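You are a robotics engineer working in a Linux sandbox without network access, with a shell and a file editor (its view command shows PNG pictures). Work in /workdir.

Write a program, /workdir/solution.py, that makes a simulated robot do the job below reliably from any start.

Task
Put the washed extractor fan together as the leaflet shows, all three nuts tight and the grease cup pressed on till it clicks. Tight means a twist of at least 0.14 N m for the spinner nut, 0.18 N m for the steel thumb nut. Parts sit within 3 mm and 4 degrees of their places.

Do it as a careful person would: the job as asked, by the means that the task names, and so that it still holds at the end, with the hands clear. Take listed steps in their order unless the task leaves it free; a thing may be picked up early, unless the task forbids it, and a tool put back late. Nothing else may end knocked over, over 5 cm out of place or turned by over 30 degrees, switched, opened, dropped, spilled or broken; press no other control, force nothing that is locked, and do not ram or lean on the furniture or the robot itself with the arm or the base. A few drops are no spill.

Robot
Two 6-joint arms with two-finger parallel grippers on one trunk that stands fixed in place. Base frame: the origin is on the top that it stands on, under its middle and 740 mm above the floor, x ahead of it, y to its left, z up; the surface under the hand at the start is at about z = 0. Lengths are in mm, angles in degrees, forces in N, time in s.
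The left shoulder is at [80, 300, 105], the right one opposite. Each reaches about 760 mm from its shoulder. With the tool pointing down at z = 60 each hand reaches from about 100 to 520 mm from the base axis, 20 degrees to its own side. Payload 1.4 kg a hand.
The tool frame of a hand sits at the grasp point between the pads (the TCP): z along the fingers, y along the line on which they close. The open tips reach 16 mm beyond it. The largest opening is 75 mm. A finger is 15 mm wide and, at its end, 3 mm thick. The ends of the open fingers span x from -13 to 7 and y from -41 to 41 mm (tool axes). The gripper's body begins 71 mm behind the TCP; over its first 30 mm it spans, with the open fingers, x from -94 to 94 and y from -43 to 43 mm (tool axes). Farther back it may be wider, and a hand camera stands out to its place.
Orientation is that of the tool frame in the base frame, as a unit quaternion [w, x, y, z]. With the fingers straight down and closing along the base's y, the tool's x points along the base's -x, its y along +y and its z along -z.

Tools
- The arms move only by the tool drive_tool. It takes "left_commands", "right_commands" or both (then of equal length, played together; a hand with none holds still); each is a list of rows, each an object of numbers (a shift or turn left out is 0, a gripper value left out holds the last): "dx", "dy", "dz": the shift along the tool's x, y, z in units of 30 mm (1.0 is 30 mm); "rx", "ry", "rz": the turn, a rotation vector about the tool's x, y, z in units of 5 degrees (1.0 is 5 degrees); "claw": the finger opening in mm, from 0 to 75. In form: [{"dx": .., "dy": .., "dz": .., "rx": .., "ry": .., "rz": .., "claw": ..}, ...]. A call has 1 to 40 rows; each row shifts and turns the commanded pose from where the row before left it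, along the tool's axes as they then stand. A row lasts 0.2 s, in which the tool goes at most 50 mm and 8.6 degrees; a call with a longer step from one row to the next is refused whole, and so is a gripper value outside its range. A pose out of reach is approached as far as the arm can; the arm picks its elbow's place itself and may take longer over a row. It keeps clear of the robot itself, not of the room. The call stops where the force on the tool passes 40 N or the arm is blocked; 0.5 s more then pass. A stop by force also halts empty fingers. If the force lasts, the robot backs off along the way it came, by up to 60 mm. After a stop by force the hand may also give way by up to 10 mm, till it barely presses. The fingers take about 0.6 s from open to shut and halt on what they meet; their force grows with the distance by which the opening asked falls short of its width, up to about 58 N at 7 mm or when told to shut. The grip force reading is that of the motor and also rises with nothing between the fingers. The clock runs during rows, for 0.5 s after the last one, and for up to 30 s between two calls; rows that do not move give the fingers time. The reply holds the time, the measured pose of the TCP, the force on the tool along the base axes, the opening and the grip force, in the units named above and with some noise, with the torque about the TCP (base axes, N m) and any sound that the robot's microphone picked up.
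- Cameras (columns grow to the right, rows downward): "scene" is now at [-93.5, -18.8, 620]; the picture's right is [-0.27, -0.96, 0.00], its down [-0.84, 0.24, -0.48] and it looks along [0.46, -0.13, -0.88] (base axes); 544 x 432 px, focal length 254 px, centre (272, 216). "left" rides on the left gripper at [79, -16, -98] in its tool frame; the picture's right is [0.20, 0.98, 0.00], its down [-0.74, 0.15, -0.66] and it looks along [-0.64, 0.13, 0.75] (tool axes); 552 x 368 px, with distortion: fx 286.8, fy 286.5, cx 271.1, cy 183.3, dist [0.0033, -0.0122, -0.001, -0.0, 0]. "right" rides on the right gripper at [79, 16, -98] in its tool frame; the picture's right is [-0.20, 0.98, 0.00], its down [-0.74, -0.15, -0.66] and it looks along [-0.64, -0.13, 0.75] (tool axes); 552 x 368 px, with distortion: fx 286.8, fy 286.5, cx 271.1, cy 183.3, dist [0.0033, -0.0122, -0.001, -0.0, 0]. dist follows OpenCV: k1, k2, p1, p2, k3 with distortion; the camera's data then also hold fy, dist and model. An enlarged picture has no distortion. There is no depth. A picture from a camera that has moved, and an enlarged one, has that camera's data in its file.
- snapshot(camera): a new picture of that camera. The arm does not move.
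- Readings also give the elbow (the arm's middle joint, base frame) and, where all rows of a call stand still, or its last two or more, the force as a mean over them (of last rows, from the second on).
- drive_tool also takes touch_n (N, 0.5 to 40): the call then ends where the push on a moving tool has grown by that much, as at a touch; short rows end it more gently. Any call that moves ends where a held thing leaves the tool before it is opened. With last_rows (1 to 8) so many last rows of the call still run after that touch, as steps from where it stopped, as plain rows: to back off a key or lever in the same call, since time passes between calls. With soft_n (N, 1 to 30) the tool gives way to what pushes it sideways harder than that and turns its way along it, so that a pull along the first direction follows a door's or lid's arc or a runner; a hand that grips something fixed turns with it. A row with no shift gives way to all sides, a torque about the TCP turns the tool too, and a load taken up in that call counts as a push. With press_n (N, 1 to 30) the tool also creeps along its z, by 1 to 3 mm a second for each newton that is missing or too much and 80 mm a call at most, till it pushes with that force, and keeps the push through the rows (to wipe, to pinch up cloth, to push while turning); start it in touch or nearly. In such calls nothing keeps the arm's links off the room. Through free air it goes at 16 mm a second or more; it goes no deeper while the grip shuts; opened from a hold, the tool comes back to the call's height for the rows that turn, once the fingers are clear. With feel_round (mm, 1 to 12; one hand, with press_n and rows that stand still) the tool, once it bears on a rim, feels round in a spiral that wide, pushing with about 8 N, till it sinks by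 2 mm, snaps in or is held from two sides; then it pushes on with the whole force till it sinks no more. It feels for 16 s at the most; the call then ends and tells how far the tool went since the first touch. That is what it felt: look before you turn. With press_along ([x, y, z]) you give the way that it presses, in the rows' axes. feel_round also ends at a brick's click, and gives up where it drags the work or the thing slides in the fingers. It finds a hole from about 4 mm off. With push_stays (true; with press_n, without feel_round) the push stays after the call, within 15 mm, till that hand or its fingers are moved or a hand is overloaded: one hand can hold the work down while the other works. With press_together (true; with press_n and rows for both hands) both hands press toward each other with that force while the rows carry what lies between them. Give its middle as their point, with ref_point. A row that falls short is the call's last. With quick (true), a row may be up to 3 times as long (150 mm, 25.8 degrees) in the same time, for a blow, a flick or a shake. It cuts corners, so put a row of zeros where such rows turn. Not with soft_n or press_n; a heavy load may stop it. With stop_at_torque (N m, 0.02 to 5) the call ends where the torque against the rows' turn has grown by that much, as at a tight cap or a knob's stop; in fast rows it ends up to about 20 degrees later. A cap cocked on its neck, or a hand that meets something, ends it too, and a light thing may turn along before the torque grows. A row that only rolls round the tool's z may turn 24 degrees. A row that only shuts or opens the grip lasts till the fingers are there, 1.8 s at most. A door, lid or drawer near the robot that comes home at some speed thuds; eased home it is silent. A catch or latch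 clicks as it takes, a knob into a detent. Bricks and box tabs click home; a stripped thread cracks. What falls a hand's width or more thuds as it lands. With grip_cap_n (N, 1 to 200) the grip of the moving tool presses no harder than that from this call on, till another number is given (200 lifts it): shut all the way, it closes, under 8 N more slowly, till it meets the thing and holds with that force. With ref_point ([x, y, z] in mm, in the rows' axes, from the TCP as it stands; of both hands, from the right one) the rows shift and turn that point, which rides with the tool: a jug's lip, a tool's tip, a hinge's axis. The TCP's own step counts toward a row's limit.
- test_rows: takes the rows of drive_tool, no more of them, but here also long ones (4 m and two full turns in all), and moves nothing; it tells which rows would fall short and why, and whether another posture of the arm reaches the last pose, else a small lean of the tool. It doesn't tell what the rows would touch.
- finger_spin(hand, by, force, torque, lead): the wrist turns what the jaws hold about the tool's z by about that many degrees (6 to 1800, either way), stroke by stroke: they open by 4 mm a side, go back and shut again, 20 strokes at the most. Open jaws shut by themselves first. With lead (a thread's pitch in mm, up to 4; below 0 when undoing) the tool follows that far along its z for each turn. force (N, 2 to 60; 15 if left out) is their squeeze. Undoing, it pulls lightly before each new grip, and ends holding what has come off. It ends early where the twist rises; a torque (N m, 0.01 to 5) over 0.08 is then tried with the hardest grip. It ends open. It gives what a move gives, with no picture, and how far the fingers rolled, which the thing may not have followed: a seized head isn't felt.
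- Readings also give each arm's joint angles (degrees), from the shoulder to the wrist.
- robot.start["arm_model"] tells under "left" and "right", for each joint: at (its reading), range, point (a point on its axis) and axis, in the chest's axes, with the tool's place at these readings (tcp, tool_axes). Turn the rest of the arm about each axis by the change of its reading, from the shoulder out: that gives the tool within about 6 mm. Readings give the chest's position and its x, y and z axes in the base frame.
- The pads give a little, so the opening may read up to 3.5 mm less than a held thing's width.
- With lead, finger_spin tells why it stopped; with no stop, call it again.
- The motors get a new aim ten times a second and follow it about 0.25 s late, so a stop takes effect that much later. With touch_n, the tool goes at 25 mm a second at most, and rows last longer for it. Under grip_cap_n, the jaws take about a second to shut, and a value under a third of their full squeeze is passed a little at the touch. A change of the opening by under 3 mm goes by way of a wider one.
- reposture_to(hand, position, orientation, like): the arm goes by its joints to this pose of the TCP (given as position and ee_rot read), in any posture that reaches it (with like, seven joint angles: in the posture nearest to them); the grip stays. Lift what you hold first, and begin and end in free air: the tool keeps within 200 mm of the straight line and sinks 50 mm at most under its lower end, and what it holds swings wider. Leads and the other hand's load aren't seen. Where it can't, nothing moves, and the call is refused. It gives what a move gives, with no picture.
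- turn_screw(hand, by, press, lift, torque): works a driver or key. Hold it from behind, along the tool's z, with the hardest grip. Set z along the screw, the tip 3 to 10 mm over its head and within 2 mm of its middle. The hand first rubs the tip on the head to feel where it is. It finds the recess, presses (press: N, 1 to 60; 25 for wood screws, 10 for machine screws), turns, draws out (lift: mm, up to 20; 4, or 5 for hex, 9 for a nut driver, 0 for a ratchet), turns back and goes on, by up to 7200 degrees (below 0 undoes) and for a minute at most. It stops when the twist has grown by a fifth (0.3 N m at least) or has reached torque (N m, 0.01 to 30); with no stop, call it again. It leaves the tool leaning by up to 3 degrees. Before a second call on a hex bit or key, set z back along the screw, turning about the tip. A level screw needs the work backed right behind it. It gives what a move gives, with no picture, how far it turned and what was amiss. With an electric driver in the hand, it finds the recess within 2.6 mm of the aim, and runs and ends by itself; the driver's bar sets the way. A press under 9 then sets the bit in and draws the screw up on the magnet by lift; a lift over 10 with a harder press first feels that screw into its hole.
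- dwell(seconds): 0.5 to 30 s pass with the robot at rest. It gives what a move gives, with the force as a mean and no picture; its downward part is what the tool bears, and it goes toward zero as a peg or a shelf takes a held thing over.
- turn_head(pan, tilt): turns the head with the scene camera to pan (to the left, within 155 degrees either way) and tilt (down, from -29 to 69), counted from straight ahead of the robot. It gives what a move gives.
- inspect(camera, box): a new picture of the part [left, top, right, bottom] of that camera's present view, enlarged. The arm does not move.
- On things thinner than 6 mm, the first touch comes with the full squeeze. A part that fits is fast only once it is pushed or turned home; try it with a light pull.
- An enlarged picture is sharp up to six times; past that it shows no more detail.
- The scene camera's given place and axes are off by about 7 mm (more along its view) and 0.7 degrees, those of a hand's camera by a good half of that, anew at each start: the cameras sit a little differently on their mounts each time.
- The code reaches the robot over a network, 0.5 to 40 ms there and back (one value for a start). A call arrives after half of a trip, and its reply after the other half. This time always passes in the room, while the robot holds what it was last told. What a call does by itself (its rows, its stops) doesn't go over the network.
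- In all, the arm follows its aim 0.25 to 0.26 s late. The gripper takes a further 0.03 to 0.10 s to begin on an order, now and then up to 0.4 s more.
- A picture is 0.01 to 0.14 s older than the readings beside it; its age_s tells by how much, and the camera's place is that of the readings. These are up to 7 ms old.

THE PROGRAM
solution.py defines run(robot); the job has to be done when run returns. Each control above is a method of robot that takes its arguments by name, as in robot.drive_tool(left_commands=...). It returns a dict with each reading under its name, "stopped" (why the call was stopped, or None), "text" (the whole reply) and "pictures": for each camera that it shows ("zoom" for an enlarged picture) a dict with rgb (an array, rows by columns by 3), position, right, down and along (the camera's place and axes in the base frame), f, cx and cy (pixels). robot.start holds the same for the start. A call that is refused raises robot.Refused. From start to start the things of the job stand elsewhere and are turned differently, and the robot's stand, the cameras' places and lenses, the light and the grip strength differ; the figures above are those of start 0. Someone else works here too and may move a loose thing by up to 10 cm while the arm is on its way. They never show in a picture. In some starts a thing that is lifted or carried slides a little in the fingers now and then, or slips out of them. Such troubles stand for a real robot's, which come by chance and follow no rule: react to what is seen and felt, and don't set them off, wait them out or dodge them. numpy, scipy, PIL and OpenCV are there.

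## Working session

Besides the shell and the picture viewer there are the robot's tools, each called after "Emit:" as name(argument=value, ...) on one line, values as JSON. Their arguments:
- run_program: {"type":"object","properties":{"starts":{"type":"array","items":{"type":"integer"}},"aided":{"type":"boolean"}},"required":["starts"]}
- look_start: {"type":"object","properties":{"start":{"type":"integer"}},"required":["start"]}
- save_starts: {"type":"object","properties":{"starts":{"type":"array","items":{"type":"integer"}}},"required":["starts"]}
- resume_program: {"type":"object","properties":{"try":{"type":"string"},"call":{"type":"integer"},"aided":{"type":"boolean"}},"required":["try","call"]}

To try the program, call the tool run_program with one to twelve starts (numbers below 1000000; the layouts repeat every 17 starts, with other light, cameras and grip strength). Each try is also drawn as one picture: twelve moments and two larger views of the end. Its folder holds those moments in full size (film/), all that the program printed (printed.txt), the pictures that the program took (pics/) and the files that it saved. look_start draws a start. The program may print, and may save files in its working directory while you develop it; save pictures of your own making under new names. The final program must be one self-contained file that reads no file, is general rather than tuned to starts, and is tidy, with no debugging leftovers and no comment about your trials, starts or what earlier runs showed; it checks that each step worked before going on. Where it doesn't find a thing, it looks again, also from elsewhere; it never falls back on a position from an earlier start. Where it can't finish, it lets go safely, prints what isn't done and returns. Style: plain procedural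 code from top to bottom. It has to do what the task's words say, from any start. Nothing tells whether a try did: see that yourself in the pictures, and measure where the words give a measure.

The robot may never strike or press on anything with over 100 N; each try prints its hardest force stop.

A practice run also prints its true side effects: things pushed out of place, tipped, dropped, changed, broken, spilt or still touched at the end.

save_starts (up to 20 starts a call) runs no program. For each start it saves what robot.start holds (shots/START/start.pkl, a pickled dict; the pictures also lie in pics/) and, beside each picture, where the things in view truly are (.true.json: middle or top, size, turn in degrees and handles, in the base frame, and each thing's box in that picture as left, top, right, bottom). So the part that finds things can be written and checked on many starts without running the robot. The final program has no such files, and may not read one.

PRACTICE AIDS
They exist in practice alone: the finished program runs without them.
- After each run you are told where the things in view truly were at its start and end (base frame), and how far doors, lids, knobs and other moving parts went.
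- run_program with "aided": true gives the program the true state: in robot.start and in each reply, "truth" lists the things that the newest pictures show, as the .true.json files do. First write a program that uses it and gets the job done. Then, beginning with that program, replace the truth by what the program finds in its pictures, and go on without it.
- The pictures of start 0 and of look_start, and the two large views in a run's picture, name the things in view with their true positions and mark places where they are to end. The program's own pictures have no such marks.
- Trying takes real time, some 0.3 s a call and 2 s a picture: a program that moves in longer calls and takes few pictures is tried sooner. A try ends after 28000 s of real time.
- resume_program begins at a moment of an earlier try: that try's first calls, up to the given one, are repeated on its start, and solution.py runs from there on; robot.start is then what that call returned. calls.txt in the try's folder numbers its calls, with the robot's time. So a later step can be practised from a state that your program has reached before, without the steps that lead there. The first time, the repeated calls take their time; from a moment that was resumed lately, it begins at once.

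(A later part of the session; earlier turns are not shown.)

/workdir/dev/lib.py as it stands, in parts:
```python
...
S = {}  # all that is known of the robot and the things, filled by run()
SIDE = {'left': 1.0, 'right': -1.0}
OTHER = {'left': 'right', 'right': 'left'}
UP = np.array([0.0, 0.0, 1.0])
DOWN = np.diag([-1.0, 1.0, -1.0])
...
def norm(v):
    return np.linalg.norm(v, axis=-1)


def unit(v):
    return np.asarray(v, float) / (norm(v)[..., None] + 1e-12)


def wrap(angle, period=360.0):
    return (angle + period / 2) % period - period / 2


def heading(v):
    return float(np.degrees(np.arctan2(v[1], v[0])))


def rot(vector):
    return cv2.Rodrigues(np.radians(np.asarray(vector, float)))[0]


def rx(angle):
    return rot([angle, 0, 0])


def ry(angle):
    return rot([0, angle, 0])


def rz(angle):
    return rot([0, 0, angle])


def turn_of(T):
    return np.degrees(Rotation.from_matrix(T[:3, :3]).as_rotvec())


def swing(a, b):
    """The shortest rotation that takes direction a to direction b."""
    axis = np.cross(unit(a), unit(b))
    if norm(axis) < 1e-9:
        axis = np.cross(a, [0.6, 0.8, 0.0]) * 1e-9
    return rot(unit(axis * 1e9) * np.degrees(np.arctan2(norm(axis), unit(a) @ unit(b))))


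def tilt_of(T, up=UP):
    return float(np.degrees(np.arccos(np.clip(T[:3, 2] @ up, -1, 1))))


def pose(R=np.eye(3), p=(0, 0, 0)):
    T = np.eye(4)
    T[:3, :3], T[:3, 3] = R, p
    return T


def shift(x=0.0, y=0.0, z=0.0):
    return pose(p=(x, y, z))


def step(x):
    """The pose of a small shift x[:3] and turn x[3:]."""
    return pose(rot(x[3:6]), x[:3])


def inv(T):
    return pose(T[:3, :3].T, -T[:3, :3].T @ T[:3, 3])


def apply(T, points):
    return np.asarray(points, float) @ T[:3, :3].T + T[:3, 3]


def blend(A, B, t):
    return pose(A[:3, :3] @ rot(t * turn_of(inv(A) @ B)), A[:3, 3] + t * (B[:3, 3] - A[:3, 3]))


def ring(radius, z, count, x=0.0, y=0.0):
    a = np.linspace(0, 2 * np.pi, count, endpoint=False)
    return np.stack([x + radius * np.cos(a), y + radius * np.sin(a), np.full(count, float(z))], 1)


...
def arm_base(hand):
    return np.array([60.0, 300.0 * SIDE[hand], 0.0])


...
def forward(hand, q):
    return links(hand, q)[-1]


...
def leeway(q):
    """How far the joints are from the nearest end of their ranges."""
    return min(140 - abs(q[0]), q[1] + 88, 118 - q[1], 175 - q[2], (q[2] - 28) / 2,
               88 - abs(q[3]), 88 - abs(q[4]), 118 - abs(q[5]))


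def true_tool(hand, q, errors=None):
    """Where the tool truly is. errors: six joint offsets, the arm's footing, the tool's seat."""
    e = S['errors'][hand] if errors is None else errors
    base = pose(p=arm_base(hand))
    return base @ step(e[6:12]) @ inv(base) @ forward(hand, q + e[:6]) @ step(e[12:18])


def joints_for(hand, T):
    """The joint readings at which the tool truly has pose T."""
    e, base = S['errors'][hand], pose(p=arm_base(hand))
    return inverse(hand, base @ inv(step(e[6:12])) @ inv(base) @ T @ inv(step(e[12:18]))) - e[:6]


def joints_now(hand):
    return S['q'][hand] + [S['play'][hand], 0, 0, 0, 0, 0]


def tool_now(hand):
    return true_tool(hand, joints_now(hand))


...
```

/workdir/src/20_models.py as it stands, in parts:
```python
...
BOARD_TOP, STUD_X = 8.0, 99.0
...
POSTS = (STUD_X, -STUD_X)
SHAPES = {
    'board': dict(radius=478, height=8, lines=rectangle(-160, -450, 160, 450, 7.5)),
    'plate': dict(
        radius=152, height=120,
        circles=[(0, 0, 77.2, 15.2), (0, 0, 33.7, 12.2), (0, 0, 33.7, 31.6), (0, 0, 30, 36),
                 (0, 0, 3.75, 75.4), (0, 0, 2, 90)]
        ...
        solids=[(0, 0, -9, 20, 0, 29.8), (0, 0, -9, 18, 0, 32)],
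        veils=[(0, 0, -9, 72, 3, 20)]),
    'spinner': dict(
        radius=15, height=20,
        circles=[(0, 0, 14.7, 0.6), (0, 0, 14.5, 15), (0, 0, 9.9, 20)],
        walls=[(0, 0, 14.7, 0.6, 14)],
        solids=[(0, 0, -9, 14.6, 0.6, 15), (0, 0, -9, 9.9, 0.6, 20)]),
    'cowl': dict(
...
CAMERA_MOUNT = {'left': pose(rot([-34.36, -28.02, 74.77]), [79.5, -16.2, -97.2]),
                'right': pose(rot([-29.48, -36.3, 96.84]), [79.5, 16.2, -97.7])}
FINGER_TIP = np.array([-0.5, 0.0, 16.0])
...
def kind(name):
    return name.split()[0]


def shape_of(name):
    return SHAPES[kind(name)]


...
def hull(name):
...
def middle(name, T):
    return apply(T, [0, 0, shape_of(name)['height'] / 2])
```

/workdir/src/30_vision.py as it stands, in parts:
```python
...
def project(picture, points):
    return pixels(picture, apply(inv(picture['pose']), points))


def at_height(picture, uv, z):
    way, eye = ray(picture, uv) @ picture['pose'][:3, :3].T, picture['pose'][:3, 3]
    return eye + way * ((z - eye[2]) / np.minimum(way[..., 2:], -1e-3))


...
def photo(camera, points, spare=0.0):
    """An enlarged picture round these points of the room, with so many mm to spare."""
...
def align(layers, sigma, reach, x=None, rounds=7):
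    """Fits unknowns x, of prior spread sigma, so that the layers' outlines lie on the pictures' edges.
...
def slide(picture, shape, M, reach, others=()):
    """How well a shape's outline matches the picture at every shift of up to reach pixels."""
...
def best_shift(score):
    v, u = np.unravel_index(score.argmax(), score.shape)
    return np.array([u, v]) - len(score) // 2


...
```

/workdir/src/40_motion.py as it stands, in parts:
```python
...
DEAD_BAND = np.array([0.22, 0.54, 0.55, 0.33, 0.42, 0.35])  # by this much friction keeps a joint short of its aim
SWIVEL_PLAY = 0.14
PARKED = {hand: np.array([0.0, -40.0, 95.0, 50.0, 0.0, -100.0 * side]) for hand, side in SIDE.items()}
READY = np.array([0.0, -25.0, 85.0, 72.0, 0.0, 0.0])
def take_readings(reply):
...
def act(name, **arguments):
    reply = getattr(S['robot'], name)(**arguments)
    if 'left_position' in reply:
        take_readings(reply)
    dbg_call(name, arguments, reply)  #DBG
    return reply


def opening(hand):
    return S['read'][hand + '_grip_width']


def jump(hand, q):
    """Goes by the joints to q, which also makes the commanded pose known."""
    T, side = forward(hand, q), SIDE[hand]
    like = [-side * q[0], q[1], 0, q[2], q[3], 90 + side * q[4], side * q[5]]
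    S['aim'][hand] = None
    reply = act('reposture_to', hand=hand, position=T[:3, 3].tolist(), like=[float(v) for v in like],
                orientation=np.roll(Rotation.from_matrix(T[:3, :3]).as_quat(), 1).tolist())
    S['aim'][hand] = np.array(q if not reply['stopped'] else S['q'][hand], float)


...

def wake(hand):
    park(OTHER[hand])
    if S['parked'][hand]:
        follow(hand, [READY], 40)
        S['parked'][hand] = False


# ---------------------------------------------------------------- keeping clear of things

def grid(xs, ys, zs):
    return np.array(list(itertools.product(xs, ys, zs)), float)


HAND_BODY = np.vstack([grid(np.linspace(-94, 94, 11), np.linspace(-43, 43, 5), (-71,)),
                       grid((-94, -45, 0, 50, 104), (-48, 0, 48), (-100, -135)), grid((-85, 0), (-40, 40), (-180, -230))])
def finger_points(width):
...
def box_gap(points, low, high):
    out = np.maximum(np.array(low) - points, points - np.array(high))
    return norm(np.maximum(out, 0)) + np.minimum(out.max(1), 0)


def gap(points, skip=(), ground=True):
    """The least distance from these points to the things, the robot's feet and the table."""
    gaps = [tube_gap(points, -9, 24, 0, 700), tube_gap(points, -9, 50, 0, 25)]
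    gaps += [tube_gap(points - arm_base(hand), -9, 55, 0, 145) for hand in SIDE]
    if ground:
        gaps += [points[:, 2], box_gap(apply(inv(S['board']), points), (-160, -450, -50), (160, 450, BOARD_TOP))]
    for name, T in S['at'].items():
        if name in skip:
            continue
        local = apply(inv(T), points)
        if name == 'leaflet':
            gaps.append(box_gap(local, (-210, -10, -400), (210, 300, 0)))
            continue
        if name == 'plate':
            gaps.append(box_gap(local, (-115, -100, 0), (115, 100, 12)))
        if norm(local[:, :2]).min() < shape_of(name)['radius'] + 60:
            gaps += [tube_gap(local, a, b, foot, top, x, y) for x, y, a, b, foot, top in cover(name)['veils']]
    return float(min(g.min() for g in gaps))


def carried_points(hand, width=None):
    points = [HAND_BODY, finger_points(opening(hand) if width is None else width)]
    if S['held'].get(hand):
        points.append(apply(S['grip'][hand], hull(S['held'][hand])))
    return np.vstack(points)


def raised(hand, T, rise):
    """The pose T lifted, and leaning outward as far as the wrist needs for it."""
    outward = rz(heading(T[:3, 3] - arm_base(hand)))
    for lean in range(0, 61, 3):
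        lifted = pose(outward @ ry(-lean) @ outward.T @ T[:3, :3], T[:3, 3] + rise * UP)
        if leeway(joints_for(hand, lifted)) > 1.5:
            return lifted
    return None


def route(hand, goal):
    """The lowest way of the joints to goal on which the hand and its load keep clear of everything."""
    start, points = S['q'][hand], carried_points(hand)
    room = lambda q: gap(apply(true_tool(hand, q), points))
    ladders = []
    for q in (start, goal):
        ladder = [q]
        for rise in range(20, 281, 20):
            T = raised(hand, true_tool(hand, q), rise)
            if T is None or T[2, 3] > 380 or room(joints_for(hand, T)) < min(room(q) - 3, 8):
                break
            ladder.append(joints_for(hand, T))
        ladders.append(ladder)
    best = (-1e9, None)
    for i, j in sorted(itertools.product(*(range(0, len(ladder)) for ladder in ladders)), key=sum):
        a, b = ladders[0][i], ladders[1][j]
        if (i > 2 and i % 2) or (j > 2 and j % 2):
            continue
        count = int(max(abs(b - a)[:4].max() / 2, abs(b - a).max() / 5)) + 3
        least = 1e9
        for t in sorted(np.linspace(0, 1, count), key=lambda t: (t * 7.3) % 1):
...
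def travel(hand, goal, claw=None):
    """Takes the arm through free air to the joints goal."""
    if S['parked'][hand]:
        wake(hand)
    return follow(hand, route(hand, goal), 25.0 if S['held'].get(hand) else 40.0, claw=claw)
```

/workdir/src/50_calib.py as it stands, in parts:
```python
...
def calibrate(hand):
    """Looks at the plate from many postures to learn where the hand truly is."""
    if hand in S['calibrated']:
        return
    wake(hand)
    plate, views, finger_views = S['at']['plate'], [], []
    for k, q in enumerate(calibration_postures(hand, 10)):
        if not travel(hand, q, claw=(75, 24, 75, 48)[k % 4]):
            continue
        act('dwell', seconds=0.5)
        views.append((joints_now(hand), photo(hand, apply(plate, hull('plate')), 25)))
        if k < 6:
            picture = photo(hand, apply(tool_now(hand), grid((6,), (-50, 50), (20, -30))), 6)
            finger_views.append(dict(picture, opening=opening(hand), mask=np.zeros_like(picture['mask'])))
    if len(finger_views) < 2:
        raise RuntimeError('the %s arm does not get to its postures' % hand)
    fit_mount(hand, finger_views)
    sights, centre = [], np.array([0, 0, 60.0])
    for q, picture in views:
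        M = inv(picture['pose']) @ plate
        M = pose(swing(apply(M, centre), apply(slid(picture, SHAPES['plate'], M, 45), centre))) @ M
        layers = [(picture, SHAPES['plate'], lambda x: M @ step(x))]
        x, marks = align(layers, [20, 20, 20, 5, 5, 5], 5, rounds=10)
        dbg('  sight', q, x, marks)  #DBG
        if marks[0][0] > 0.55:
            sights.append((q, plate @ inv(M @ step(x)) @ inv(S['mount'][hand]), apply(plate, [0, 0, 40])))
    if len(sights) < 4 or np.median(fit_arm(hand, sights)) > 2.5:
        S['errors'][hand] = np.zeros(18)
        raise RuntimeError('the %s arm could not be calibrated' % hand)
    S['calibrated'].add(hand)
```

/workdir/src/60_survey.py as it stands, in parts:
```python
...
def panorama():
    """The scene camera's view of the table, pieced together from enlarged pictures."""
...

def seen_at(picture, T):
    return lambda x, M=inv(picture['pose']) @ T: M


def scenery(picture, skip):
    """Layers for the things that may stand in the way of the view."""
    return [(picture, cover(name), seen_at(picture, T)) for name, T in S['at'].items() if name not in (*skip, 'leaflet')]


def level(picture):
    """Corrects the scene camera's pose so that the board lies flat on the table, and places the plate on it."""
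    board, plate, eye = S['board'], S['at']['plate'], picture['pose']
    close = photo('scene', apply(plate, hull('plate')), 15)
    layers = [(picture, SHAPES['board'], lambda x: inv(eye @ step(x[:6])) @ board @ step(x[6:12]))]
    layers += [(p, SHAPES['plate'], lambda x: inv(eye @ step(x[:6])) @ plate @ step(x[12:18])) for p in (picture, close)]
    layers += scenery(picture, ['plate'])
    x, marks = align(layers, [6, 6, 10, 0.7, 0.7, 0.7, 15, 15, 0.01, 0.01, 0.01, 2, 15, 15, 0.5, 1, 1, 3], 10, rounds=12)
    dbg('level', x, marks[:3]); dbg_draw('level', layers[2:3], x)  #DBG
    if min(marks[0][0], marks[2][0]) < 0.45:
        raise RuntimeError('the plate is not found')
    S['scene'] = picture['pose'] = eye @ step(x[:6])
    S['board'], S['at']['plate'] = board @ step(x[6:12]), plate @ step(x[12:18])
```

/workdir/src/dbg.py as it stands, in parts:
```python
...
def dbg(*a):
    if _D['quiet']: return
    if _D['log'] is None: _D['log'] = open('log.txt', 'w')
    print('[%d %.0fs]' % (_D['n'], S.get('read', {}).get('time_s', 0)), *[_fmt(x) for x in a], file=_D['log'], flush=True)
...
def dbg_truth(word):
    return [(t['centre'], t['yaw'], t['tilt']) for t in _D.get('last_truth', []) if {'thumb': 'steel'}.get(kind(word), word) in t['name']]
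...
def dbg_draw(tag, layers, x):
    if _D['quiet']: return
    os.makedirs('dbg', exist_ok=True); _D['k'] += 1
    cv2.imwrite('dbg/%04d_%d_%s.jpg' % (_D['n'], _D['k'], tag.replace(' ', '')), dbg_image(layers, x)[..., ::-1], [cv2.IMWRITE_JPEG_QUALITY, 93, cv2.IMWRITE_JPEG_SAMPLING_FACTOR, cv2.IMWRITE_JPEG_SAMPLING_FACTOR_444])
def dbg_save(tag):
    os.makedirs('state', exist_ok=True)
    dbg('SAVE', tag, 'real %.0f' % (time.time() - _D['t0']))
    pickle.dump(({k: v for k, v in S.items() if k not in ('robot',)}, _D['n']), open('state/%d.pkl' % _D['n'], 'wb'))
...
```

```bash
cd /workdir
cd src && python3 - <<'E'
s=open('20_models.py').read()
s=s.replace("""        veils=[(0, 0, -9, 72, 3, 20)]),""","""        veils=[(x, y, -9, size, 11 - size / 3, 11 + size / 3) for r, size in ((33, 13), (54, 19)) for x, y, _ in ring(r, 0, 5)]),""")
s=s.replace("""circles=[(0, 0, 14.7, 0.6), (0, 0, 14.5, 15), (0, 0, 9.9, 20)],
        walls=[(0, 0, 14.7, 0.6, 14)],
        solids=[(0, 0, -9, 14.6, 0.6, 15), (0, 0, -9, 9.9, 0.6, 20)]),""","""circles=[(0, 0, 14.85, 0.6), (0, 0, 14.65, 15.1), (0, 0, 10, 20.2)],
        walls=[(0, 0, 14.85, 0.6, 14)],
        solids=[(0, 0, -9, 14.7, 0.6, 15.1), (0, 0, -9, 10, 0.6, 20.2)]),""")
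open('20_models.py','w').write(s)

s=open('40_motion.py').read()
a=s.index('def jump('); b=s.index('# ---------------------------------------------------------------- keeping clear')
s=s[:a]+'''def strain(hand, q, point, force, twist=0.0):
    """How far the aim must lie from the joints q for an upward force at a point of the tool and a twist about the upright."""
    T = forward(hand, q)
    moves = [forward(hand, q + 0.1 * e) @ inv(T) for e in np.eye(6)]
    work = [force * (apply(M @ T, point) - apply(T, point))[2] / 1000 + twist * M[1, 0] for M in moves]
    return np.degrees(np.array(work) / np.radians(0.1) / STIFFNESS)


def sag(hand, q):
    name = S['held'][hand]
    return strain(hand, q, middle(name, S['grip'][hand]), WEIGHT[kind(name)]) if name else np.zeros(6)


def aim_of(hand):
    """The joints as commanded; at the start and after a call that was cut short they are set anew."""
    if S['aim'][hand] is None:
        q, side = S['q'][hand] + sag(hand, S['q'][hand]), SIDE[hand]
        T, like = forward(hand, q), [-side * q[0], q[1], 0, q[2], q[3], 90 + side * q[4], side * q[5]]
        try:
            act('reposture_to', hand=hand, position=T[:3, 3].tolist(), like=[float(v) for v in like],
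                orientation=np.roll(Rotation.from_matrix(T[:3, :3]).as_quat(), 1).tolist())
        except S['robot'].Refused:
            q = S['q'][hand]
        S['aim'][hand] = q
    return S['aim'][hand]


def lead_of(hand):
    """By how much the joints' aim pulls against their friction."""
    return aim_of(hand) - S['q'][hand] - sag(hand, S['q'][hand])


def row_between(A, B):
    D = inv(A) @ B
    return dict(zip(('dx', 'dy', 'dz', 'rx', 'ry', 'rz'), np.r_[D[:3, 3] / 30, turn_of(D) / 5].tolist()))


def drive(hand, aims, pace=30.0, spin=7.5, claw=None, rest=0, **options):
    """Commands these joints one after another, at most pace mm and spin degrees a row.

    False where it ended on the torque asked for; any other stop is an error."""
    corners = [aim_of(hand)] + list(aims)
    way = corners[:1]
    for a, b in zip(corners, corners[1:]):
        way += list(np.linspace(a, b, int(abs(b - a).max() / 4) + 2)[1:])
    poses = [forward(hand, q) for q in way]
    clock = np.cumsum([0] + [max(norm(B[:3, 3] - A[:3, 3]) / pace, norm(turn_of(inv(A) @ B)) / spin, 1e-6)
                             for A, B in zip(poses, poses[1:])])
    poses = [forward(hand, [np.interp(t, clock, joint) for joint in np.transpose(way)])
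             for t in np.linspace(0, clock[-1], int(clock[-1]) + 2)]
    rows = [row_between(A, B) if aims else {} for A, B in zip(poses, poses[1:])] + [{} for _ in range(rest)]
    if claw is not None:
        rows[0]['claw'] = float(np.clip(claw, 0, 75))
    if spin > 8.5:
        options['quick'] = True
    for first in range(0, len(rows), 40):
        S['aim'][hand] = None
        reply = act('drive_tool', **{hand + '_commands': rows[first:first + 40]}, **options)
        if 'stop_at_torque' in options and 'torque' in (reply['stopped'] or ''):
            return False
        if reply['stopped']:
            raise RuntimeError(reply['stopped'])
        if 'out of reach' in reply['text']:
            raise RuntimeError('the %s arm fell short' % hand)
    S['aim'][hand] = way[-1]
    return True


def follow(hand, way, pace=30.0, push=0.0, **options):
    """Takes the joints along a way, each aimed a little ahead against its friction, pushing down by so many N."""
    aims, lead, last = [], np.clip(lead_of(hand), -DEAD_BAND, DEAD_BAND), S['q'][hand]
    for q in way:
        lead = np.clip(lead + 4 * (q - last), -0.85 * DEAD_BAND, 0.85 * DEAD_BAND)
        aims.append(q + lead + sag(hand, q) + (strain(hand, q, FINGER_TIP, -push) if push else 0))
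        last = q
    return drive(hand, aims, pace, **options)


def straight(hand, A, B):
    count = int(max(norm(B[:3, 3] - A[:3, 3]) / 4, norm(turn_of(inv(A) @ B)) / 5)) + 1
    return [joints_for(hand, blend(A, B, (k + 1) / count)) for k in range(count)]


def glide(hand, T, pace=10.0, **options):
    return follow(hand, straight(hand, tool_now(hand), T), pace, **options)


def settle(hand, T, points=FINGER_TIP, within=0.6, tries=8):
    """Corrects the aim till these points of the tool are where pose T has them."""
    goal = joints_for(hand, T)
    for _ in range(tries):
        now = tool_now(hand)
        miss = (apply(T, points) - apply(now, points)) * [1, 1, 0.5]
        if np.max(norm(miss)) < within and norm(turn_of(inv(now) @ T)) < 0.5 + within:
            return True
        lack, lead = goal - joints_now(hand), lead_of(hand)
        way = np.sign(lack) * (abs(lack) > 0.05)
        slack = way * np.maximum(0.55 * DEAD_BAND - way * lead, 0)
        drive(hand, [aim_of(hand) + np.clip(lead + slack + 0.9 * lack, -3, 3) - lead])
    return False


def set_claw(hand, width, force=200):
    drive(hand, [], claw=width, rest=1, grip_cap_n=force)


def park(hand):
    if not S['parked'][hand]:
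        follow(hand, route(hand, READY) + [PARKED[hand]], 40)
        S['parked'][hand] = True


def wake(hand):
    park(OTHER[hand])
    if S['parked'][hand]:
        S['parked'][hand] = False
        follow(hand, [READY], 40, spin=12)


'''+s[b:]
s=s.replace("SWIVEL_PLAY = 0.14\n","""STIFFNESS = np.array([80.0, 80.0, 80.0, 10.0, 10.0, 10.0])  # N m a radian
SWIVEL_PLAY = 0.14
WEIGHT = {'spacer': 0.05, 'wheel': 1.0, 'spinner': 0.15, 'cowl': 1.0, 'guard': 1.0, 'thumb': 0.35, 'cup': 0.2}  # N
""")
s=s.replace("""        if name == 'plate':
            gaps.append(box_gap(local, (-115, -100, 0), (115, 100, 12)))
""","""        if name == 'plate' and ground:
            gaps.append(box_gap(local, (-115, -100, 0), (115, 100, 12)))
""")
s=s.replace("""            return lifted
    return None
""","""            return lifted
    raise RuntimeError('the %s hand cannot rise here' % hand)
""")
s=s.replace("""            T = raised(hand, true_tool(hand, q), rise)
            if T is None or T[2, 3] > 380""","""            try:
                T = raised(hand, true_tool(hand, q), rise)
            except RuntimeError:
                break
            if T[2, 3] > 380""")
s=s.replace("S['held'].get(hand)","S['held'][hand]")
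s=s.replace("""    if S['parked'][hand]:
        wake(hand)
    return follow(""","""    wake(hand)
    follow(""")
open('40_motion.py','w').write(s)
s=open('50_calib.py').read()
s=s.replace("""        if not travel(hand, q, claw=(75, 24, 75, 48)[k % 4]):
            continue
""","""        travel(hand, q, claw=(75, 24, 75, 48)[k % 4])
""")
s=s.replace("""    if len(finger_views) < 2:
        raise RuntimeError('the %s arm does not get to its postures' % hand)
""","")
open('50_calib.py','w').write(s)
E
cat > 55_rest.py <<'E'
# ---------------------------------------------------------------- how a loose part may lie

FOOT = {'spacer': 12, 'wheel': 62, 'spinner': 15, 'cowl': 80, 'guard': 85, 'thumb': 7, 'cup': 27}  # radius it stands on
SMALL = ('spacer', 'spinner', 'thumb', 'cup')
# other ways to lie on flat ground: tilt, height of the middle
TIPPED = {'spacer': [(90, 12)], 'spinner': [(90, 15), (180, 10)], 'thumb': [(46, 10.6), (90, 13), (180, 8)], 'cup': [(90, 27), (180, 16)]}
SPINS = {'wheel': range(0, 72, 4), 'guard': range(0, 180, 2)}


def ground_under(point):
    """The height of the flat ground under a point."""
    x, y, _ = apply(inv(S['at']['plate']), point)
    if 'guard' in S['fitted'] and np.hypot(x, y) < 85:
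        return S['at']['guard'][2, 3] + 4.3
    if abs(x) < 115 and abs(y) < 100:
        return S['at']['plate'][2, 3] + 12
    x, y, _ = apply(inv(S['board']), point)
    return BOARD_TOP if abs(x) < 160 and abs(y) < 450 else 0.0


def ways_to_lie(name, point):
    """The axis, and the height of the middle, for each way in which a part can rest about here."""
    half, foot, ground = shape_of(name)['height'] / 2, FOOT[kind(name)], ground_under(point)
    ways = [(UP, ground + half)]
    local = apply(inv(S['board']), point)[:2]
    beyond = abs(local) - [160, 450]
    for axis in (0, 1):
        if beyond[axis] > -4 and beyond.max() < foot + 6 and ground <= BOARD_TOP and kind(name) != 'thumb':
            drop = BOARD_TOP + 3 * (name == 'wheel')
            for span in {foot + max(beyond[axis] - back, 0) for back in (0, 6)}:
                slope = np.arcsin(drop / span)
                ways.append((UP * np.cos(slope) + S['board'][:3, axis] * np.sign(local[axis]) * np.sin(slope),
                             BOARD_TOP - (span - foot) * np.sin(slope) + half * np.cos(slope)))
    for tilt, height in TIPPED.get(kind(name), ()):
        turns = (0,) if tilt == 180 else range(0, 180 if name == 'spacer' else 360, 20)
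        ways += [(rz(turn) @ ry(tilt) @ UP, ground + height) for turn in turns]
    return ways


def match(picture, name, point, reach, known=None):
    """The best fit of a part whose middle is seen within reach mm of a point: (share of its edges found, share in sight, pose)."""
    shape, eye, half = shape_of(name), inv(picture['pose']), shift(z=shape_of(name)['height'] / 2)
    others = scenery(picture, [name])
    covers = [(o[1], o[2](None)) for o in others]
    guesses = [] if known is None else [known @ half @ pose(rz(spin)) for spin in SPINS.get(name, (0,))]
    for axis, height in ways_to_lie(name, point):
        place = at_height(picture, project(picture, point), height)
        guesses += [pose(swing(UP, axis) @ rz(spin), place) for spin in SPINS.get(name, (0,))]
    ranked = []
    for T in guesses:
        per_mm = picture['f'] / max((eye @ T)[2, 3], 60)
        score = slide(picture, shape, eye @ T @ inv(half), int(min(reach * per_mm, 110)) + 1, covers)
        ranked.append((score.max(), pose(T[:3, :3], at_height(picture, project(picture, T[:3, 3]) + best_shift(score), T[2, 3]))))
    ranked.sort(key=lambda option: -option[0])
    fits = []
    for _, T in ranked[:3] + [option for option in ranked[3:] if tilt_of(option[1]) < 1][:1]:
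        layers = [(picture, shape, lambda x: eye @ shift(*x[:3]) @ T @ pose(rot(x[3:])) @ inv(half))] + others
        lean = 2.5 if tilt_of(T) < 12 else 8
        x, marks = align(layers, [4, 4, 3, lean, lean, 3], 2, rounds=8)
        fits.append((marks[0][0] - 0.05 * (tilt_of(T) > 60), marks[0][1], picture['pose'] @ layers[0][2](x)))
    return max(fits, key=lambda fit: fit[0] * min(fit[1] + 0.6, 1))


E
python3 - <<'E'
s=open('60_survey.py').read()
a=s.index('def seen_at('); b=s.index('def level(')
helper=s[a:b]
open('60_survey.py','w').write(s[:a]+s[b:])
open('30_vision.py','a').write(helper)
E
cat > 70_handle.py <<'E'
# ---------------------------------------------------------------- picking up and putting down

# how high the fingertips are on a part, and how wide it is there
GRASPS = {'spacer': (2.0, 24), 'wheel': (21.0, 40), 'spinner': (3.5, 30), 'cowl': (68.0, 2),
          'guard': (7.0, 41), 'thumb': (4.0, 26), 'cup': (14.0, 54)}
SEATS = {'spacer': shift(z=36), 'wheel': shift(z=46), 'spinner': shift(z=78), 'cowl': shift(z=12), 'guard': shift(z=102),
         'thumb 1': shift(STUD_X, 0, 107), 'thumb 2': shift(-STUD_X, 0, 107), 'cup': shift(z=107)}
# how far over its seat a part first meets what it goes on
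ENTRY = {'spacer': 54, 'wheel': 44, 'spinner': 12, 'cowl': 86, 'guard': 18, 'thumb': 13, 'cup': 15}
LEANS = (10, 15, 5, 20, 25, 0, 30)


def grasp_of(name, lean, side=1):
    """The pose of a part in the frame of the tool that holds it, leaning against its axis by so much."""
    if abs(lean) > 45:
        return shift(z=11) @ inv(pose(ry(-lean) @ DOWN, [0, 0, shape_of(name)['height'] / 2 + 2 * (kind(name) == 'thumb')]))
    height = GRASPS[kind(name)][0] + 6.3 * abs(np.sin(np.radians(lean)))
    return shift(*FINGER_TIP) @ inv(pose(ry(-lean) @ DOWN, [0, side * 80 * (name == 'cowl'), height]))


def sides_of(name):
    return (1, -1) if name == 'cowl' else (1,)


def wide_for(name, spare):
    return min(75.0, GRASPS[kind(name)][1] + 2 * spare)


def ease(hand, T, name, spare, rise):
    """How well the open hand can be at pose T, and so far above it; below zero it cannot."""
    q = joints_for(hand, T)
    reach = leeway(q) if leeway(q) < 2.5 else min(leeway(q), leeway(joints_for(hand, shift(z=rise) @ T)))
    if reach < 2.5:
        return reach - 100
    fingers = apply(T, finger_points(wide_for(name, spare)))
    room = min(gap(fingers + 8 * UP, skip=[name], ground=False) - 2, gap(apply(T, HAND_BODY), skip=[name]) - 6)
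    if room < 0 or gap(fingers, skip=[name]) < -0.5:
        return min(room, 0) - 1
    return 1 + min(reach, 10) / 10 + min(room, 8) / 6 - abs(q[5]) / 300 - abs(q[4]) / 200


def best_turn(hand, name, place, grip, turns, spare, rise, shown=0.0):
    """Of the tool poses that hold a part at place, turned about its axis, the easiest, and how easy it is.

    shown is the worth of a view between the fingers for the scene camera."""
    def worth(T):
        easy = ease(hand, T, name, spare, rise)
        across = abs(unit((S['scene'] - T)[:2, 3]) @ T[:2, 1])
        return easy * (1 - shown * np.clip(across / 0.4 - 1, 0, 1))

    tools = [place @ pose(rz(turn)) @ inv(grip) for turn in turns]
    return max(((worth(T), T) for T in tools), key=lambda option: option[0])


def best_offer(hand, name, grip):
    turns = (0, 180) if name == 'guard' else range(0, 360, 10)
    return best_turn(hand, name, S['at']['plate'] @ SEATS[name], grip, turns, 5, ENTRY[kind(name)] + 10, 0.15 * (kind(name) in SMALL))


def plan_grasp(hand, name, place):
    """How easy it is to take a part at this place so that the hand can also fit it, and the tool pose for that."""
    best = (0, None)
    for rank, lean in enumerate(LEANS):
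        for side, spin in itertools.product(sides_of(name), range(0, 180, 10) if name == 'guard' else (0,)):
            grip = grasp_of(name, lean, side) @ pose(rz(spin))
            putting = best_offer(hand, name, grip)[0] * 0.96 ** rank
            if putting > best[0]:
                taking, T = best_turn(hand, name, place, grip, (0, 180) if name == 'guard' else range(0, 360, 10), 9, 12)
                best = max(best, (min(taking * 1.2 * 0.96 ** rank, putting), T), key=lambda option: option[0])
    return best


def sight(hand, name, reach):
    """Finds a resting part anew with the hand's camera."""
    T = S['at'][name]
    picture = photo(hand, apply(T, hull(name)), reach + 6)
    found, share, seen = match(picture, name, middle(name, T), reach, T)
    dbg('sight', name, seen, found, share, dbg_truth(name)); dbg_show('sight' + name, picture, name, seen)  #DBG
    if found < 0.6 or share < 0.3:
        raise RuntimeError('the %s is not where it was' % name)
    S['at'][name] = seen @ pose(rz(wrap(-heading((inv(T) @ seen)[:3, 0]), 180 if name == 'guard' else 360) * 0))
    return seen


def holding(hand):
    name = S['held'][hand]
    return bool(name) and abs(opening(hand) + 1.5 - GRASPS[kind(name)][1]) < 4


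def check_hold(hand):
    """Measures how the part sits in the fingers; an error if it is not there."""
    name, grip, pad = S['held'][hand], S['grip'][hand], shift(z=10)
    picture = photo(hand, apply(tool_now(hand) @ grip, hull(name)), 12)
    layers = [(picture, shape_of(name), lambda x: inv(S['mount'][hand]) @ pad @ step(x) @ inv(pad) @ grip)]
    x, marks = align(layers, [1.5, 0.5, 1.5, 4 if name == 'cowl' else 1.5, 3, 2], 3, rounds=9)
    dbg('hold', name, x, marks, opening(hand), dbg_truth(name)); dbg_draw('hold' + name, layers, x)  #DBG
    if not holding(hand) or marks[0][0] < 0.5:
        raise RuntimeError('the %s is not held as it should be' % name)
    S['grip'][hand] = pad @ step(x) @ inv(pad) @ grip


def pick(hand, name, tool):
    """Takes hold of a part with the tool at about this pose, and lifts it."""
    planned = S['at'][name]
    depth = apply(planned, hull(name))[:, 2].max() - apply(tool, FINGER_TIP)[2]
    travel(hand, joints_for(hand, raised(hand, tool, depth + 35)), claw=75)
    for rise, reach in ((depth + 6, 18), (3, 5)):
        seen = sight(hand, name, reach)
        if tilt_of(seen, planned[:3, 2]) > 14:
            raise RuntimeError('the %s lies otherwise than it seemed' % name)
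        spin = wrap(heading((inv(planned) @ seen)[:3, 0]), 180) if name == 'guard' else 0
        upright = np.eye(3) if kind(name) in SMALL and tilt_of(seen) < 8 else swing(planned[:3, 2], seen[:3, 2])
        goal = pose(upright @ rz(spin), middle(name, seen)) @ shift(*-middle(name, planned)) @ tool
        glide(hand, raised(hand, goal, rise), 10 if reach > 5 else 6, claw=wide_for(name, 9))
    settle(hand, goal, within=0.8)
    dbg('grasp', name, apply(inv(goal) @ tool_now(hand), FINGER_TIP) - FINGER_TIP, S['read'][hand + '_wrist_force'], S['q'][hand])  #DBG
    set_claw(hand, 0)
    grip = inv(tool_now(hand)) @ S['at'].pop(name)
    between = middle(name, inv(tool) @ planned)[1] - middle(name, grip)[1]
    S['held'][hand], S['grip'][hand] = name, shift(y=between) @ grip
    if not holding(hand):
        raise RuntimeError('the fingers missed the %s' % name)
    glide(hand, raised(hand, tool_now(hand), 22), 6)
    check_hold(hand)


def let_go(hand, place):
    """Opens the fingers, leaves the part at place and draws the hand up clear of it."""
    name, T = S['held'][hand], tool_now(hand)
    S['held'][hand], S['at'][name] = None, place
    drive(hand, [S['q'][hand]])
    set_claw(hand, wide_for(name, 6))
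    depth = apply(place, hull(name))[:, 2].max() - apply(T, FINGER_TIP)[2]
    follow(hand, [joints_for(hand, raised(hand, T, rise)) for rise in np.linspace(2, depth + 16, 8)], 6)


def lower_till_it_rests(hand, T, spare=6.0):
    """Lowers the tool to pose T and on till the part is borne; gives how far over T it has ended."""
    glide(hand, shift(z=2) @ T, 5)
    for depth in np.arange(1.5, spare + 1, 2.5):
        glide(hand, shift(z=-depth) @ T, 2)
        over = (apply(tool_now(hand), FINGER_TIP) - apply(T, FINGER_TIP))[2]
        if over + depth > 1.8:
            break
    return over


def free_spots(name):
    """Places on flat ground where a part would stand clear of everything else."""
    radius, spots = shape_of(name)['radius'], []
    for point in grid(np.arange(60, 500, 20), np.arange(-560, 561, 20), (0,)):
        beyond = (abs(apply(inv(S['board']), point)[:2]) - [160, 450]).max()
        point[2] = BOARD_TOP * (beyond < 0)
        if (beyond < -25 or radius + 12 < beyond < 110) and abs(apply(inv(S['board']), point)[1]) < 450:
            rim = np.vstack([ring(r, 6, 20) for r in np.linspace(0, radius, 2 + int(radius / 25))])
            room = gap(rim + point, skip=[name], ground=False)
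            room = min(room, box_gap(apply(inv(S['at']['plate']), rim + point), (-115, -100, -20), (115, 100, 20)).min())
            if room > 10:
                spots.append((min(room, 45), point))
    return spots


def move_nearer(name):
    """Sets a part that the working hand cannot take as it lies on a better spot, as upright as may be."""
    place, worker = S['at'][name], S['worker']
    tilt = tilt_of(place)
    leans = range(-10, 36, 5) if tilt < 15 else range(-180, 180, 6)
    grasps = []
    for hand, lean, side in itertools.product(SIDE, leans, sides_of(name)):
        if abs(abs(lean) - tilt) < 45:
            easy, T = best_turn(hand, name, place, grasp_of(name, lean, side), range(0, 360, 10), 9, 12)
            if easy > 0:
                grasps.append((easy + 1.0 * (hand == worker) - max(abs(lean - 5) - 20, 0) / 6, hand, lean, side, T))
    spots = free_spots(name)
    spots.sort(key=lambda spot: abs(norm(spot[1] - arm_base(worker)) - 300) + 0.3 * norm(spot[1] - place[:3, 3]) - 3 * spot[0])
    for _, hand, lean, side, T in sorted(grasps, key=lambda option: -option[0])[:12]:
        rest = pose(ry(lean - np.clip(lean, -36, 34)))
        for _, spot in [s for s in spots if 150 < norm(s[1] - arm_base(hand)) < 540 + 60 * (name == 'cowl')][:25]:
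            grip = grasp_of(name, lean, side) @ inv(shift(z=-apply(rest, hull(name))[:, 2].min()) @ rest)
            easy, goal = best_turn(hand, name, shift(*spot), grip, range(0, 360, 10), 6, 25)
            if easy > 0 and plan_grasp(worker, name, goal @ grip)[0] > 0:
                dbg('move', name, hand, lean, spot)  #DBG
                calibrate(hand)
                pick(hand, name, T)
                return put_down(hand, goal @ grasp_of(name, lean, side), goal)
    raise RuntimeError('no hand can take the %s' % name)


def put_down(hand, place, tool):
    """Puts the held part down at place, with the tool at about this pose."""
    name = S['held'][hand]
    part = tool @ S['grip'][hand]
    tool = pose(swing(part[:3, 2], place[:3, 2]) if tilt_of(place) < 1 else np.eye(3), middle(name, place)) @ shift(*-middle(name, part)) @ tool
    travel(hand, joints_for(hand, raised(hand, tool, 22)))
    check_hold(hand)
    over = lower_till_it_rests(hand, tool, 9)
    dbg('put down', name, over)  #DBG
    let_go(hand, tool @ S['grip'][hand])


E
cat > 80_fit.py <<'E'
# ---------------------------------------------------------------- fitting the parts

PITCH = 1.0
TIGHT = 0.4  # N m, well over what the nuts must have, since the reading is rough


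def move_plate(T):
    change = T @ inv(S['at']['plate'])
    for name in ['plate'] + S['fitted']:
        S['at'][name] = change @ S['at'][name]


def on_seat(hand, name):
    """The pose of a part, held or not, in the frame of its seat."""
    part = tool_now(hand) @ S['grip'][hand] if S['held'][hand] == name else S['at'][name]
    return inv(S['at']['plate'] @ SEATS[name]) @ part


def measure(hand, name, reach=3.0):
    """Fits the tool, the plate and a part that is held over it or sits on it to the views of both cameras."""
    held, plate, tool, pad = S['held'][hand] == name, S['at']['plate'], tool_now(hand), shift(z=10)
    part = plate @ SEATS[name] @ on_seat(hand, name)
    near = np.vstack([apply(part, hull(name)), apply(plate @ SEATS[name] @ shift(z=max(0, ENTRY[kind(name)] - 20)), hull(name))])
    pictures = [photo(hand, near, 12), photo(hand, apply(plate, hull('plate')), 10), photo('scene', near, 30)]
    tool_at, plate_at = lambda x: tool @ step(x[:6]), lambda x: plate @ step(x[12:])
    if held:
        part_at = lambda x: tool_at(x) @ pad @ step(x[6:12]) @ inv(tool @ pad) @ part
    else:
        part_at = lambda x: plate_at(x) @ inv(plate) @ part @ step(x[6:12])
    layers, covers = [], []
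    for p in pictures:
        eye = (lambda x: inv(S['scene'])) if p['camera'] == 'scene' else (lambda x: inv(tool_at(x) @ S['mount'][hand]))
        layers += [(p, shape_of(name), lambda x, eye=eye: eye(x) @ part_at(x)), (p, SHAPES['plate'], lambda x, eye=eye: eye(x) @ plate_at(x))]
        covers += scenery(p, ['plate', name])
    spread = [1.5, 0.5, 1.5, 2, 3, 2] if held else [1.5, 1.5, 3, 2, 2, 2]
    x, marks = align(layers + covers, [1, 1, 1, 0.25, 0.25, 0.25, *spread, 2, 2, 0.2, 0.1, 0.1, 1], reach, rounds=9)
    dbg('measure', name, x, marks[:6]); dbg_draw('measure' + name, layers + covers, x)  #DBG
    found = [sum(a * b for a, b in marks[k:6:2]) / (sum(b for _, b in marks[k:6:2]) + 0.01) for k in (0, 1)]
    if min(found) < 0.5:
        raise RuntimeError('the %s is not where it should be' % (name if found[0] < found[1] else 'plate'))
    S['errors'][hand][6:9] += apply(tool_at(x), FINGER_TIP) - apply(tool, FINGER_TIP)
    move_plate(plate_at(x))
    if held:
        S['grip'][hand] = inv(tool_now(hand)) @ part_at(x)
    else:
        S['at'][name] = part_at(x)
    dbg_state(hand, name)  #DBG


def put_on(hand, name):
    """Lines the held part up over its seat and lowers it as far as it goes by itself."""
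    entry = ENTRY[kind(name)]
    easy, tool = best_offer(hand, name, S['grip'][hand])
    if easy < 0:
        raise RuntimeError('the %s cannot be fitted as it is held' % name)
    seat = inv(S['at']['plate']) @ tool @ S['grip'][hand]
    over = lambda rise: S['at']['plate'] @ shift(z=rise) @ seat @ inv(S['grip'][hand])
    holes = [(x, 0, 0) for x in POSTS] if name == 'guard' else [(0, 0, 0)]
    travel(hand, joints_for(hand, raised(hand, over(0), entry + 22)))
    glide(hand, over(entry + 10), 6)
    measure(hand, name, 5)
    if name == 'cowl':
        settle(hand, over(entry + 8), apply(S['grip'][hand], holes), 2)
        glide(hand, over(16), 5)
        entry = 5
    for attempt in range(4):
        glide(hand, over(entry + 5), 4)
        settle(hand, over(entry + 4), apply(S['grip'][hand], holes), 1.2)
        measure(hand, name)
        settle(hand, over(entry + 1.5), apply(S['grip'][hand], holes), 0.45)
        dbg_state(hand, name)  #DBG
        stop = {'spinner': 6.5, 'thumb': 7.5, 'cup': 6.0}.get(kind(name), 0.0)
        glide(hand, over(max(entry - 7, stop)), 2)
        dbg_state(hand, name)  #DBG
        if on_seat(hand, name)[2, 3] < max(entry - 7, stop) + 3:
            lower_till_it_rests(hand, over(stop), 4)
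            dbg_state(hand, name)  #DBG
            if on_seat(hand, name)[2, 3] < stop + 2:
                return
    raise RuntimeError('the %s does not go on' % name)


def widest_stroke(hand, name, grips, rise):
    """Of these holds on a nut the one that can turn it farthest, and the turns at which that stroke begins and ends."""
    best = (0, None, 0, 0)
    for grip in grips:
        seat = S['at']['plate'] @ SEATS[name]
        good = [ease(hand, seat @ pose(rz(turn)) @ inv(grip), name, 6, rise) > 0 for turn in range(0, 360, 5)]
        for first in range(72):
            count = next((k for k in range(43) if not good[(first + k) % 72]), 43)
            if count > best[0] + 2 * (best[1] is not grip):
                best = (count, grip, 5 * (first + count - 1), 5 * first)
    if best[0] < 7:
        raise RuntimeError('there is no room to turn the %s' % name)
    return best[1:]


def arc(hand, name, grip, start, end):
    """The joints that take a hold on a nut from one (turn, rise) to another."""
    seat = S['at']['plate'] @ SEATS[name]
    return [joints_for(hand, seat @ pose(rz(turn), (0, 0, rise)) @ inv(grip))
            for turn, rise in np.linspace(start, end, int(abs(end[0] - start[0]) / 5) + 2)[1:]]


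def twist_of(hand):
    return S['read'][hand + '_wrist_torque'][2]


def tighten(hand):
    """Leans on the gripped nut with a set twist; True once it bears that and turns no more."""
    for _ in range(16):
        before = tool_now(hand)
        drive(hand, [S['q'][hand] + strain(hand, S['q'][hand], FINGER_TIP, 0, -1.5 * TIGHT)], rest=2)
        turned = -turn_of(tool_now(hand) @ inv(before))[2]
        dbg('tighten', turned, twist_of(hand), S['read'][hand + '_wrist_force'])  #DBG
        if twist_of(hand) > TIGHT and turned < 0.6:
            return True
        if leeway(S['q'][hand]) < 3:
            break
    return False


def screw_down(hand, name):
    """Turns a nut that sits on its thread down, stroke by stroke, and tightens it."""
    rise = on_seat(hand, name)[2, 3]
    if S['held'][hand]:
        grip, turn = S['grip'][hand], heading(on_seat(hand, name)[:3, 0])
        _, start, end = widest_stroke(hand, name, [grip], rise)
        turn = (start + end) / 2 + wrap(turn - (start + end) / 2)
        follow(hand, arc(hand, name, grip, (turn, rise), (min(end, turn), rise - 0.3)), push=2.0, stop_at_torque=0.25)
        dbg_state(hand, name)  #DBG
        let_go(hand, S['at']['plate'] @ SEATS[name] @ shift(z=rise))
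        S['fitted'].append(name)
    grip, start, end = widest_stroke(hand, name, [grasp_of(name, lean) for lean in range(0, 31, 5)], rise + 1)
    over = lambda turn, rise: S['at']['plate'] @ SEATS[name] @ pose(rz(turn), (0, 0, rise)) @ inv(grip)
    turn, seated = (start + end) / 2, False
    dbg('strokes', start, end, tilt_of(grip, -UP))  #DBG
    travel(hand, joints_for(hand, raised(hand, over(turn, rise), 28)), claw=wide_for(name, 9))
    measure(hand, name)
    rise = on_seat(hand, name)[2, 3]
    glide(hand, over(turn, rise), 5)
    for stroke in range(int(14 * 360 / (start - end)) + 4):
        first = min(start, (start + end) / 2 + 20) if seated else start
        follow(hand, arc(hand, name, grip, (turn, rise), (first, rise)), spin=16)
        settle(hand, over(first, rise), within=1.5, tries=3)
        set_claw(hand, 0, 200 if seated else 12)
        if abs(opening(hand) + 1 - GRASPS[kind(name)][1]) > 3:
            raise RuntimeError('the fingers missed the %s' % name)
        if seated:
            tight, seated = tighten(hand), twist_of(hand) > 0.12
        else:
            lower = max(rise - PITCH * (start - end) / 360, 0)
            way = arc(hand, name, grip, (start, rise), (end, lower))
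            ran = follow(hand, way, stop_at_torque=0.1) if lower < 0.6 else follow(hand, way, spin=13, push=0.5)
            tight, seated, rise = False, not ran or twist_of(hand) > 0.12, lower
        turn = (start + end) / 2 + wrap(heading((inv(S['at']['plate']) @ tool_now(hand) @ grip)[:3, 0]) - (start + end) / 2)
        dbg('stroke', stroke, rise, turn, seated, apply(inv(over(turn, rise) @ grip) @ tool_now(hand) @ grip, [0, 0, 8]), S['read'][hand + '_wrist_force'], twist_of(hand), opening(hand))  #DBG
        drive(hand, [S['q'][hand]])
        set_claw(hand, wide_for(name, 7))
        if tight:
            S['at'][name] = S['at']['plate'] @ SEATS[name]
            glide(hand, raised(hand, tool_now(hand), 28), 6)
            return
    raise RuntimeError('the %s does not get tight' % name)


def press_home(hand):
    """Presses the held cup down, harder and harder, till it clicks."""
    for force in (6, 10, 14, 18, 22, 26, 30, 34):
        drive(hand, [S['q'][hand] + strain(hand, S['q'][hand], middle('cup', S['grip'][hand]), -force)], 4, rest=2)
        dbg('press', force); dbg_state(hand, 'cup')  #DBG
        if 'click' in S['read']['text']:
            return
    raise RuntimeError('the cup does not click')


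def check_seat(hand, name):
    measure(hand, name)
    T = on_seat(hand, name)
    if norm(T[:3, 3]) > 2.5 or tilt_of(T) > 3.5:
        raise RuntimeError('the %s does not sit right' % name)


def fetch(hand, name):
    for _ in range(5):
        survey(name)
        easy, tool = plan_grasp(hand, name, S['at'][name]) if tilt_of(S['at'][name]) < 15 else (0, None)
        dbg('plan', name, easy, tool)  #DBG
        if easy > 0:
            return pick(hand, name, tool)
        move_nearer(name)
    raise RuntimeError('the %s cannot be brought within reach' % name)


def fit(name):
    hand = S['worker']
    if name not in S['fitted']:
        if S['held'][hand] != name:
            fetch(hand, name)
        dbg_save('fetched ' + name)  #DBG
        put_on(hand, name)
        dbg_save('on ' + name)  #DBG
    if kind(name) in ('spinner', 'thumb'):
        screw_down(hand, name)
    else:
        if name == 'cup':
            press_home(hand)
        let_go(hand, tool_now(hand) @ S['grip'][hand])
        S['fitted'].append(name)
    check_seat(hand, name)
    dbg_save('done ' + name)  #DBG


E
python3 - <<'E'
s=open('70_handle.py').read()
s=s.replace("""    S['at'][name] = seen @ pose(rz(wrap(-heading((inv(T) @ seen)[:3, 0]), 180 if name == 'guard' else 360) * 0))
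""","""    S['at'][name] = seen
""")
open('70_handle.py','w').write(s)
E
cat >> dbg.py <<'E'
def dbg_show(tag, picture, name, T):
    dbg_draw(tag, [(picture, shape_of(name), seen_at(picture, T))] + scenery(picture, [name]), None)
def dbg_state(hand, name):
    r = S['read']
    dbg('   at', on_seat(hand, name), 'F', np.array(r[hand + '_wrist_force']), 'M', np.array(r[hand + '_wrist_torque']), 'w', opening(hand), 'T', dbg_truth(name), dbg_truth('plate'))
E
cat > x_common.py <<'E'


def begin(robot):
    S.update(robot=robot, start=robot.start, q={}, play={}, aim={h: None for h in SIDE},
             errors={h: np.zeros(18) for h in SIDE}, mount=dict(CAMERA_MOUNT), parked={h: False for h in SIDE}, at={}, held={h: None for h in SIDE}, grip={}, calibrated=set(), fitted=[])
    take_readings(robot.start)
    for h in SIDE:
        follow(h, [joints_for(h, raised(h, tool_now(h), r)) for r in (20, 50, 90, 130)] + [READY, PARKED[h]], 40)
        S['parked'][h] = True
    act('turn_head', pan=0, tilt=60)
def cheat(first=True):
    truth = list(act('snapshot', camera='scene')['truth'])
    if first: truth += [t for t in S['start']['truth'] if all(norm(np.subtract(t['centre'], u['centre'])) > 5 for u in truth)]
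    n = sum(kind(f) == 'thumb' for f in S['fitted'])
    for t in truth:
        for key, word in dict(plate='plate', spacer='spacer', wheel='wheel', cowl='cowl', guard='guard', spinner='spinner', thumb='steel', cup='cup', board='board', leaflet='leaflet').items():
            if word in t['name']:
                c = np.array(t['centre'])
                if not first and (key in ('plate', 'board', 'leaflet', *S['fitted']) or c[2] > 100): continue
                if key == 'leaflet':
                    S['at'][key] = pose(rz(t['yaw']), [c[0], c[1], 0]) @ shift(y=-96) @ pose(rx(62)); continue
                T = pose(rz(t['yaw'] + 90 * (key == 'board')), c - [0, 0, SHAPES[key]['height'] / 2])
                if key == 'thumb': n += 1; key += ' %d' % n
                if key == 'board': S['board'] = T
                else: S['at'][key] = T
def survey(name):
    for h in SIDE: park(h)
    cheat(False)
    T = S['at'][name]
    picture = photo('scene', apply(T, hull(name)), 20)
    found, share, S['at'][name] = match(picture, name, middle(name, T), 10)
    dbg('survey', name, found, share, S['at'][name], dbg_truth(name)); dbg_show('survey' + name, picture, name, S['at'][name])
def prepare(robot):
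    begin(robot); cheat()
    level(panorama())
    S['worker'] = min(SIDE, key=lambda h: norm(S['at']['plate'][:3, 3] - arm_base(h)))
    calibrate(S['worker'])
    dbg_save('calibrated')
E
cat > x_t1.py <<'E'
def run(robot):
    prepare(robot)
    for name in ('cowl', 'guard', 'thumb 1', 'cup'):
        fit(name)
E
sed -i "s/dbg('  sight', q, x, marks)  #DBG/marks[0][0] < 0.7 and dbg('  sight', q, x, marks)  #DBG/" 50_calib.py
./build.sh x_common.py x_t1.py
```

```text
1486 ../solution.py
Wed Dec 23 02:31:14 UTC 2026
```

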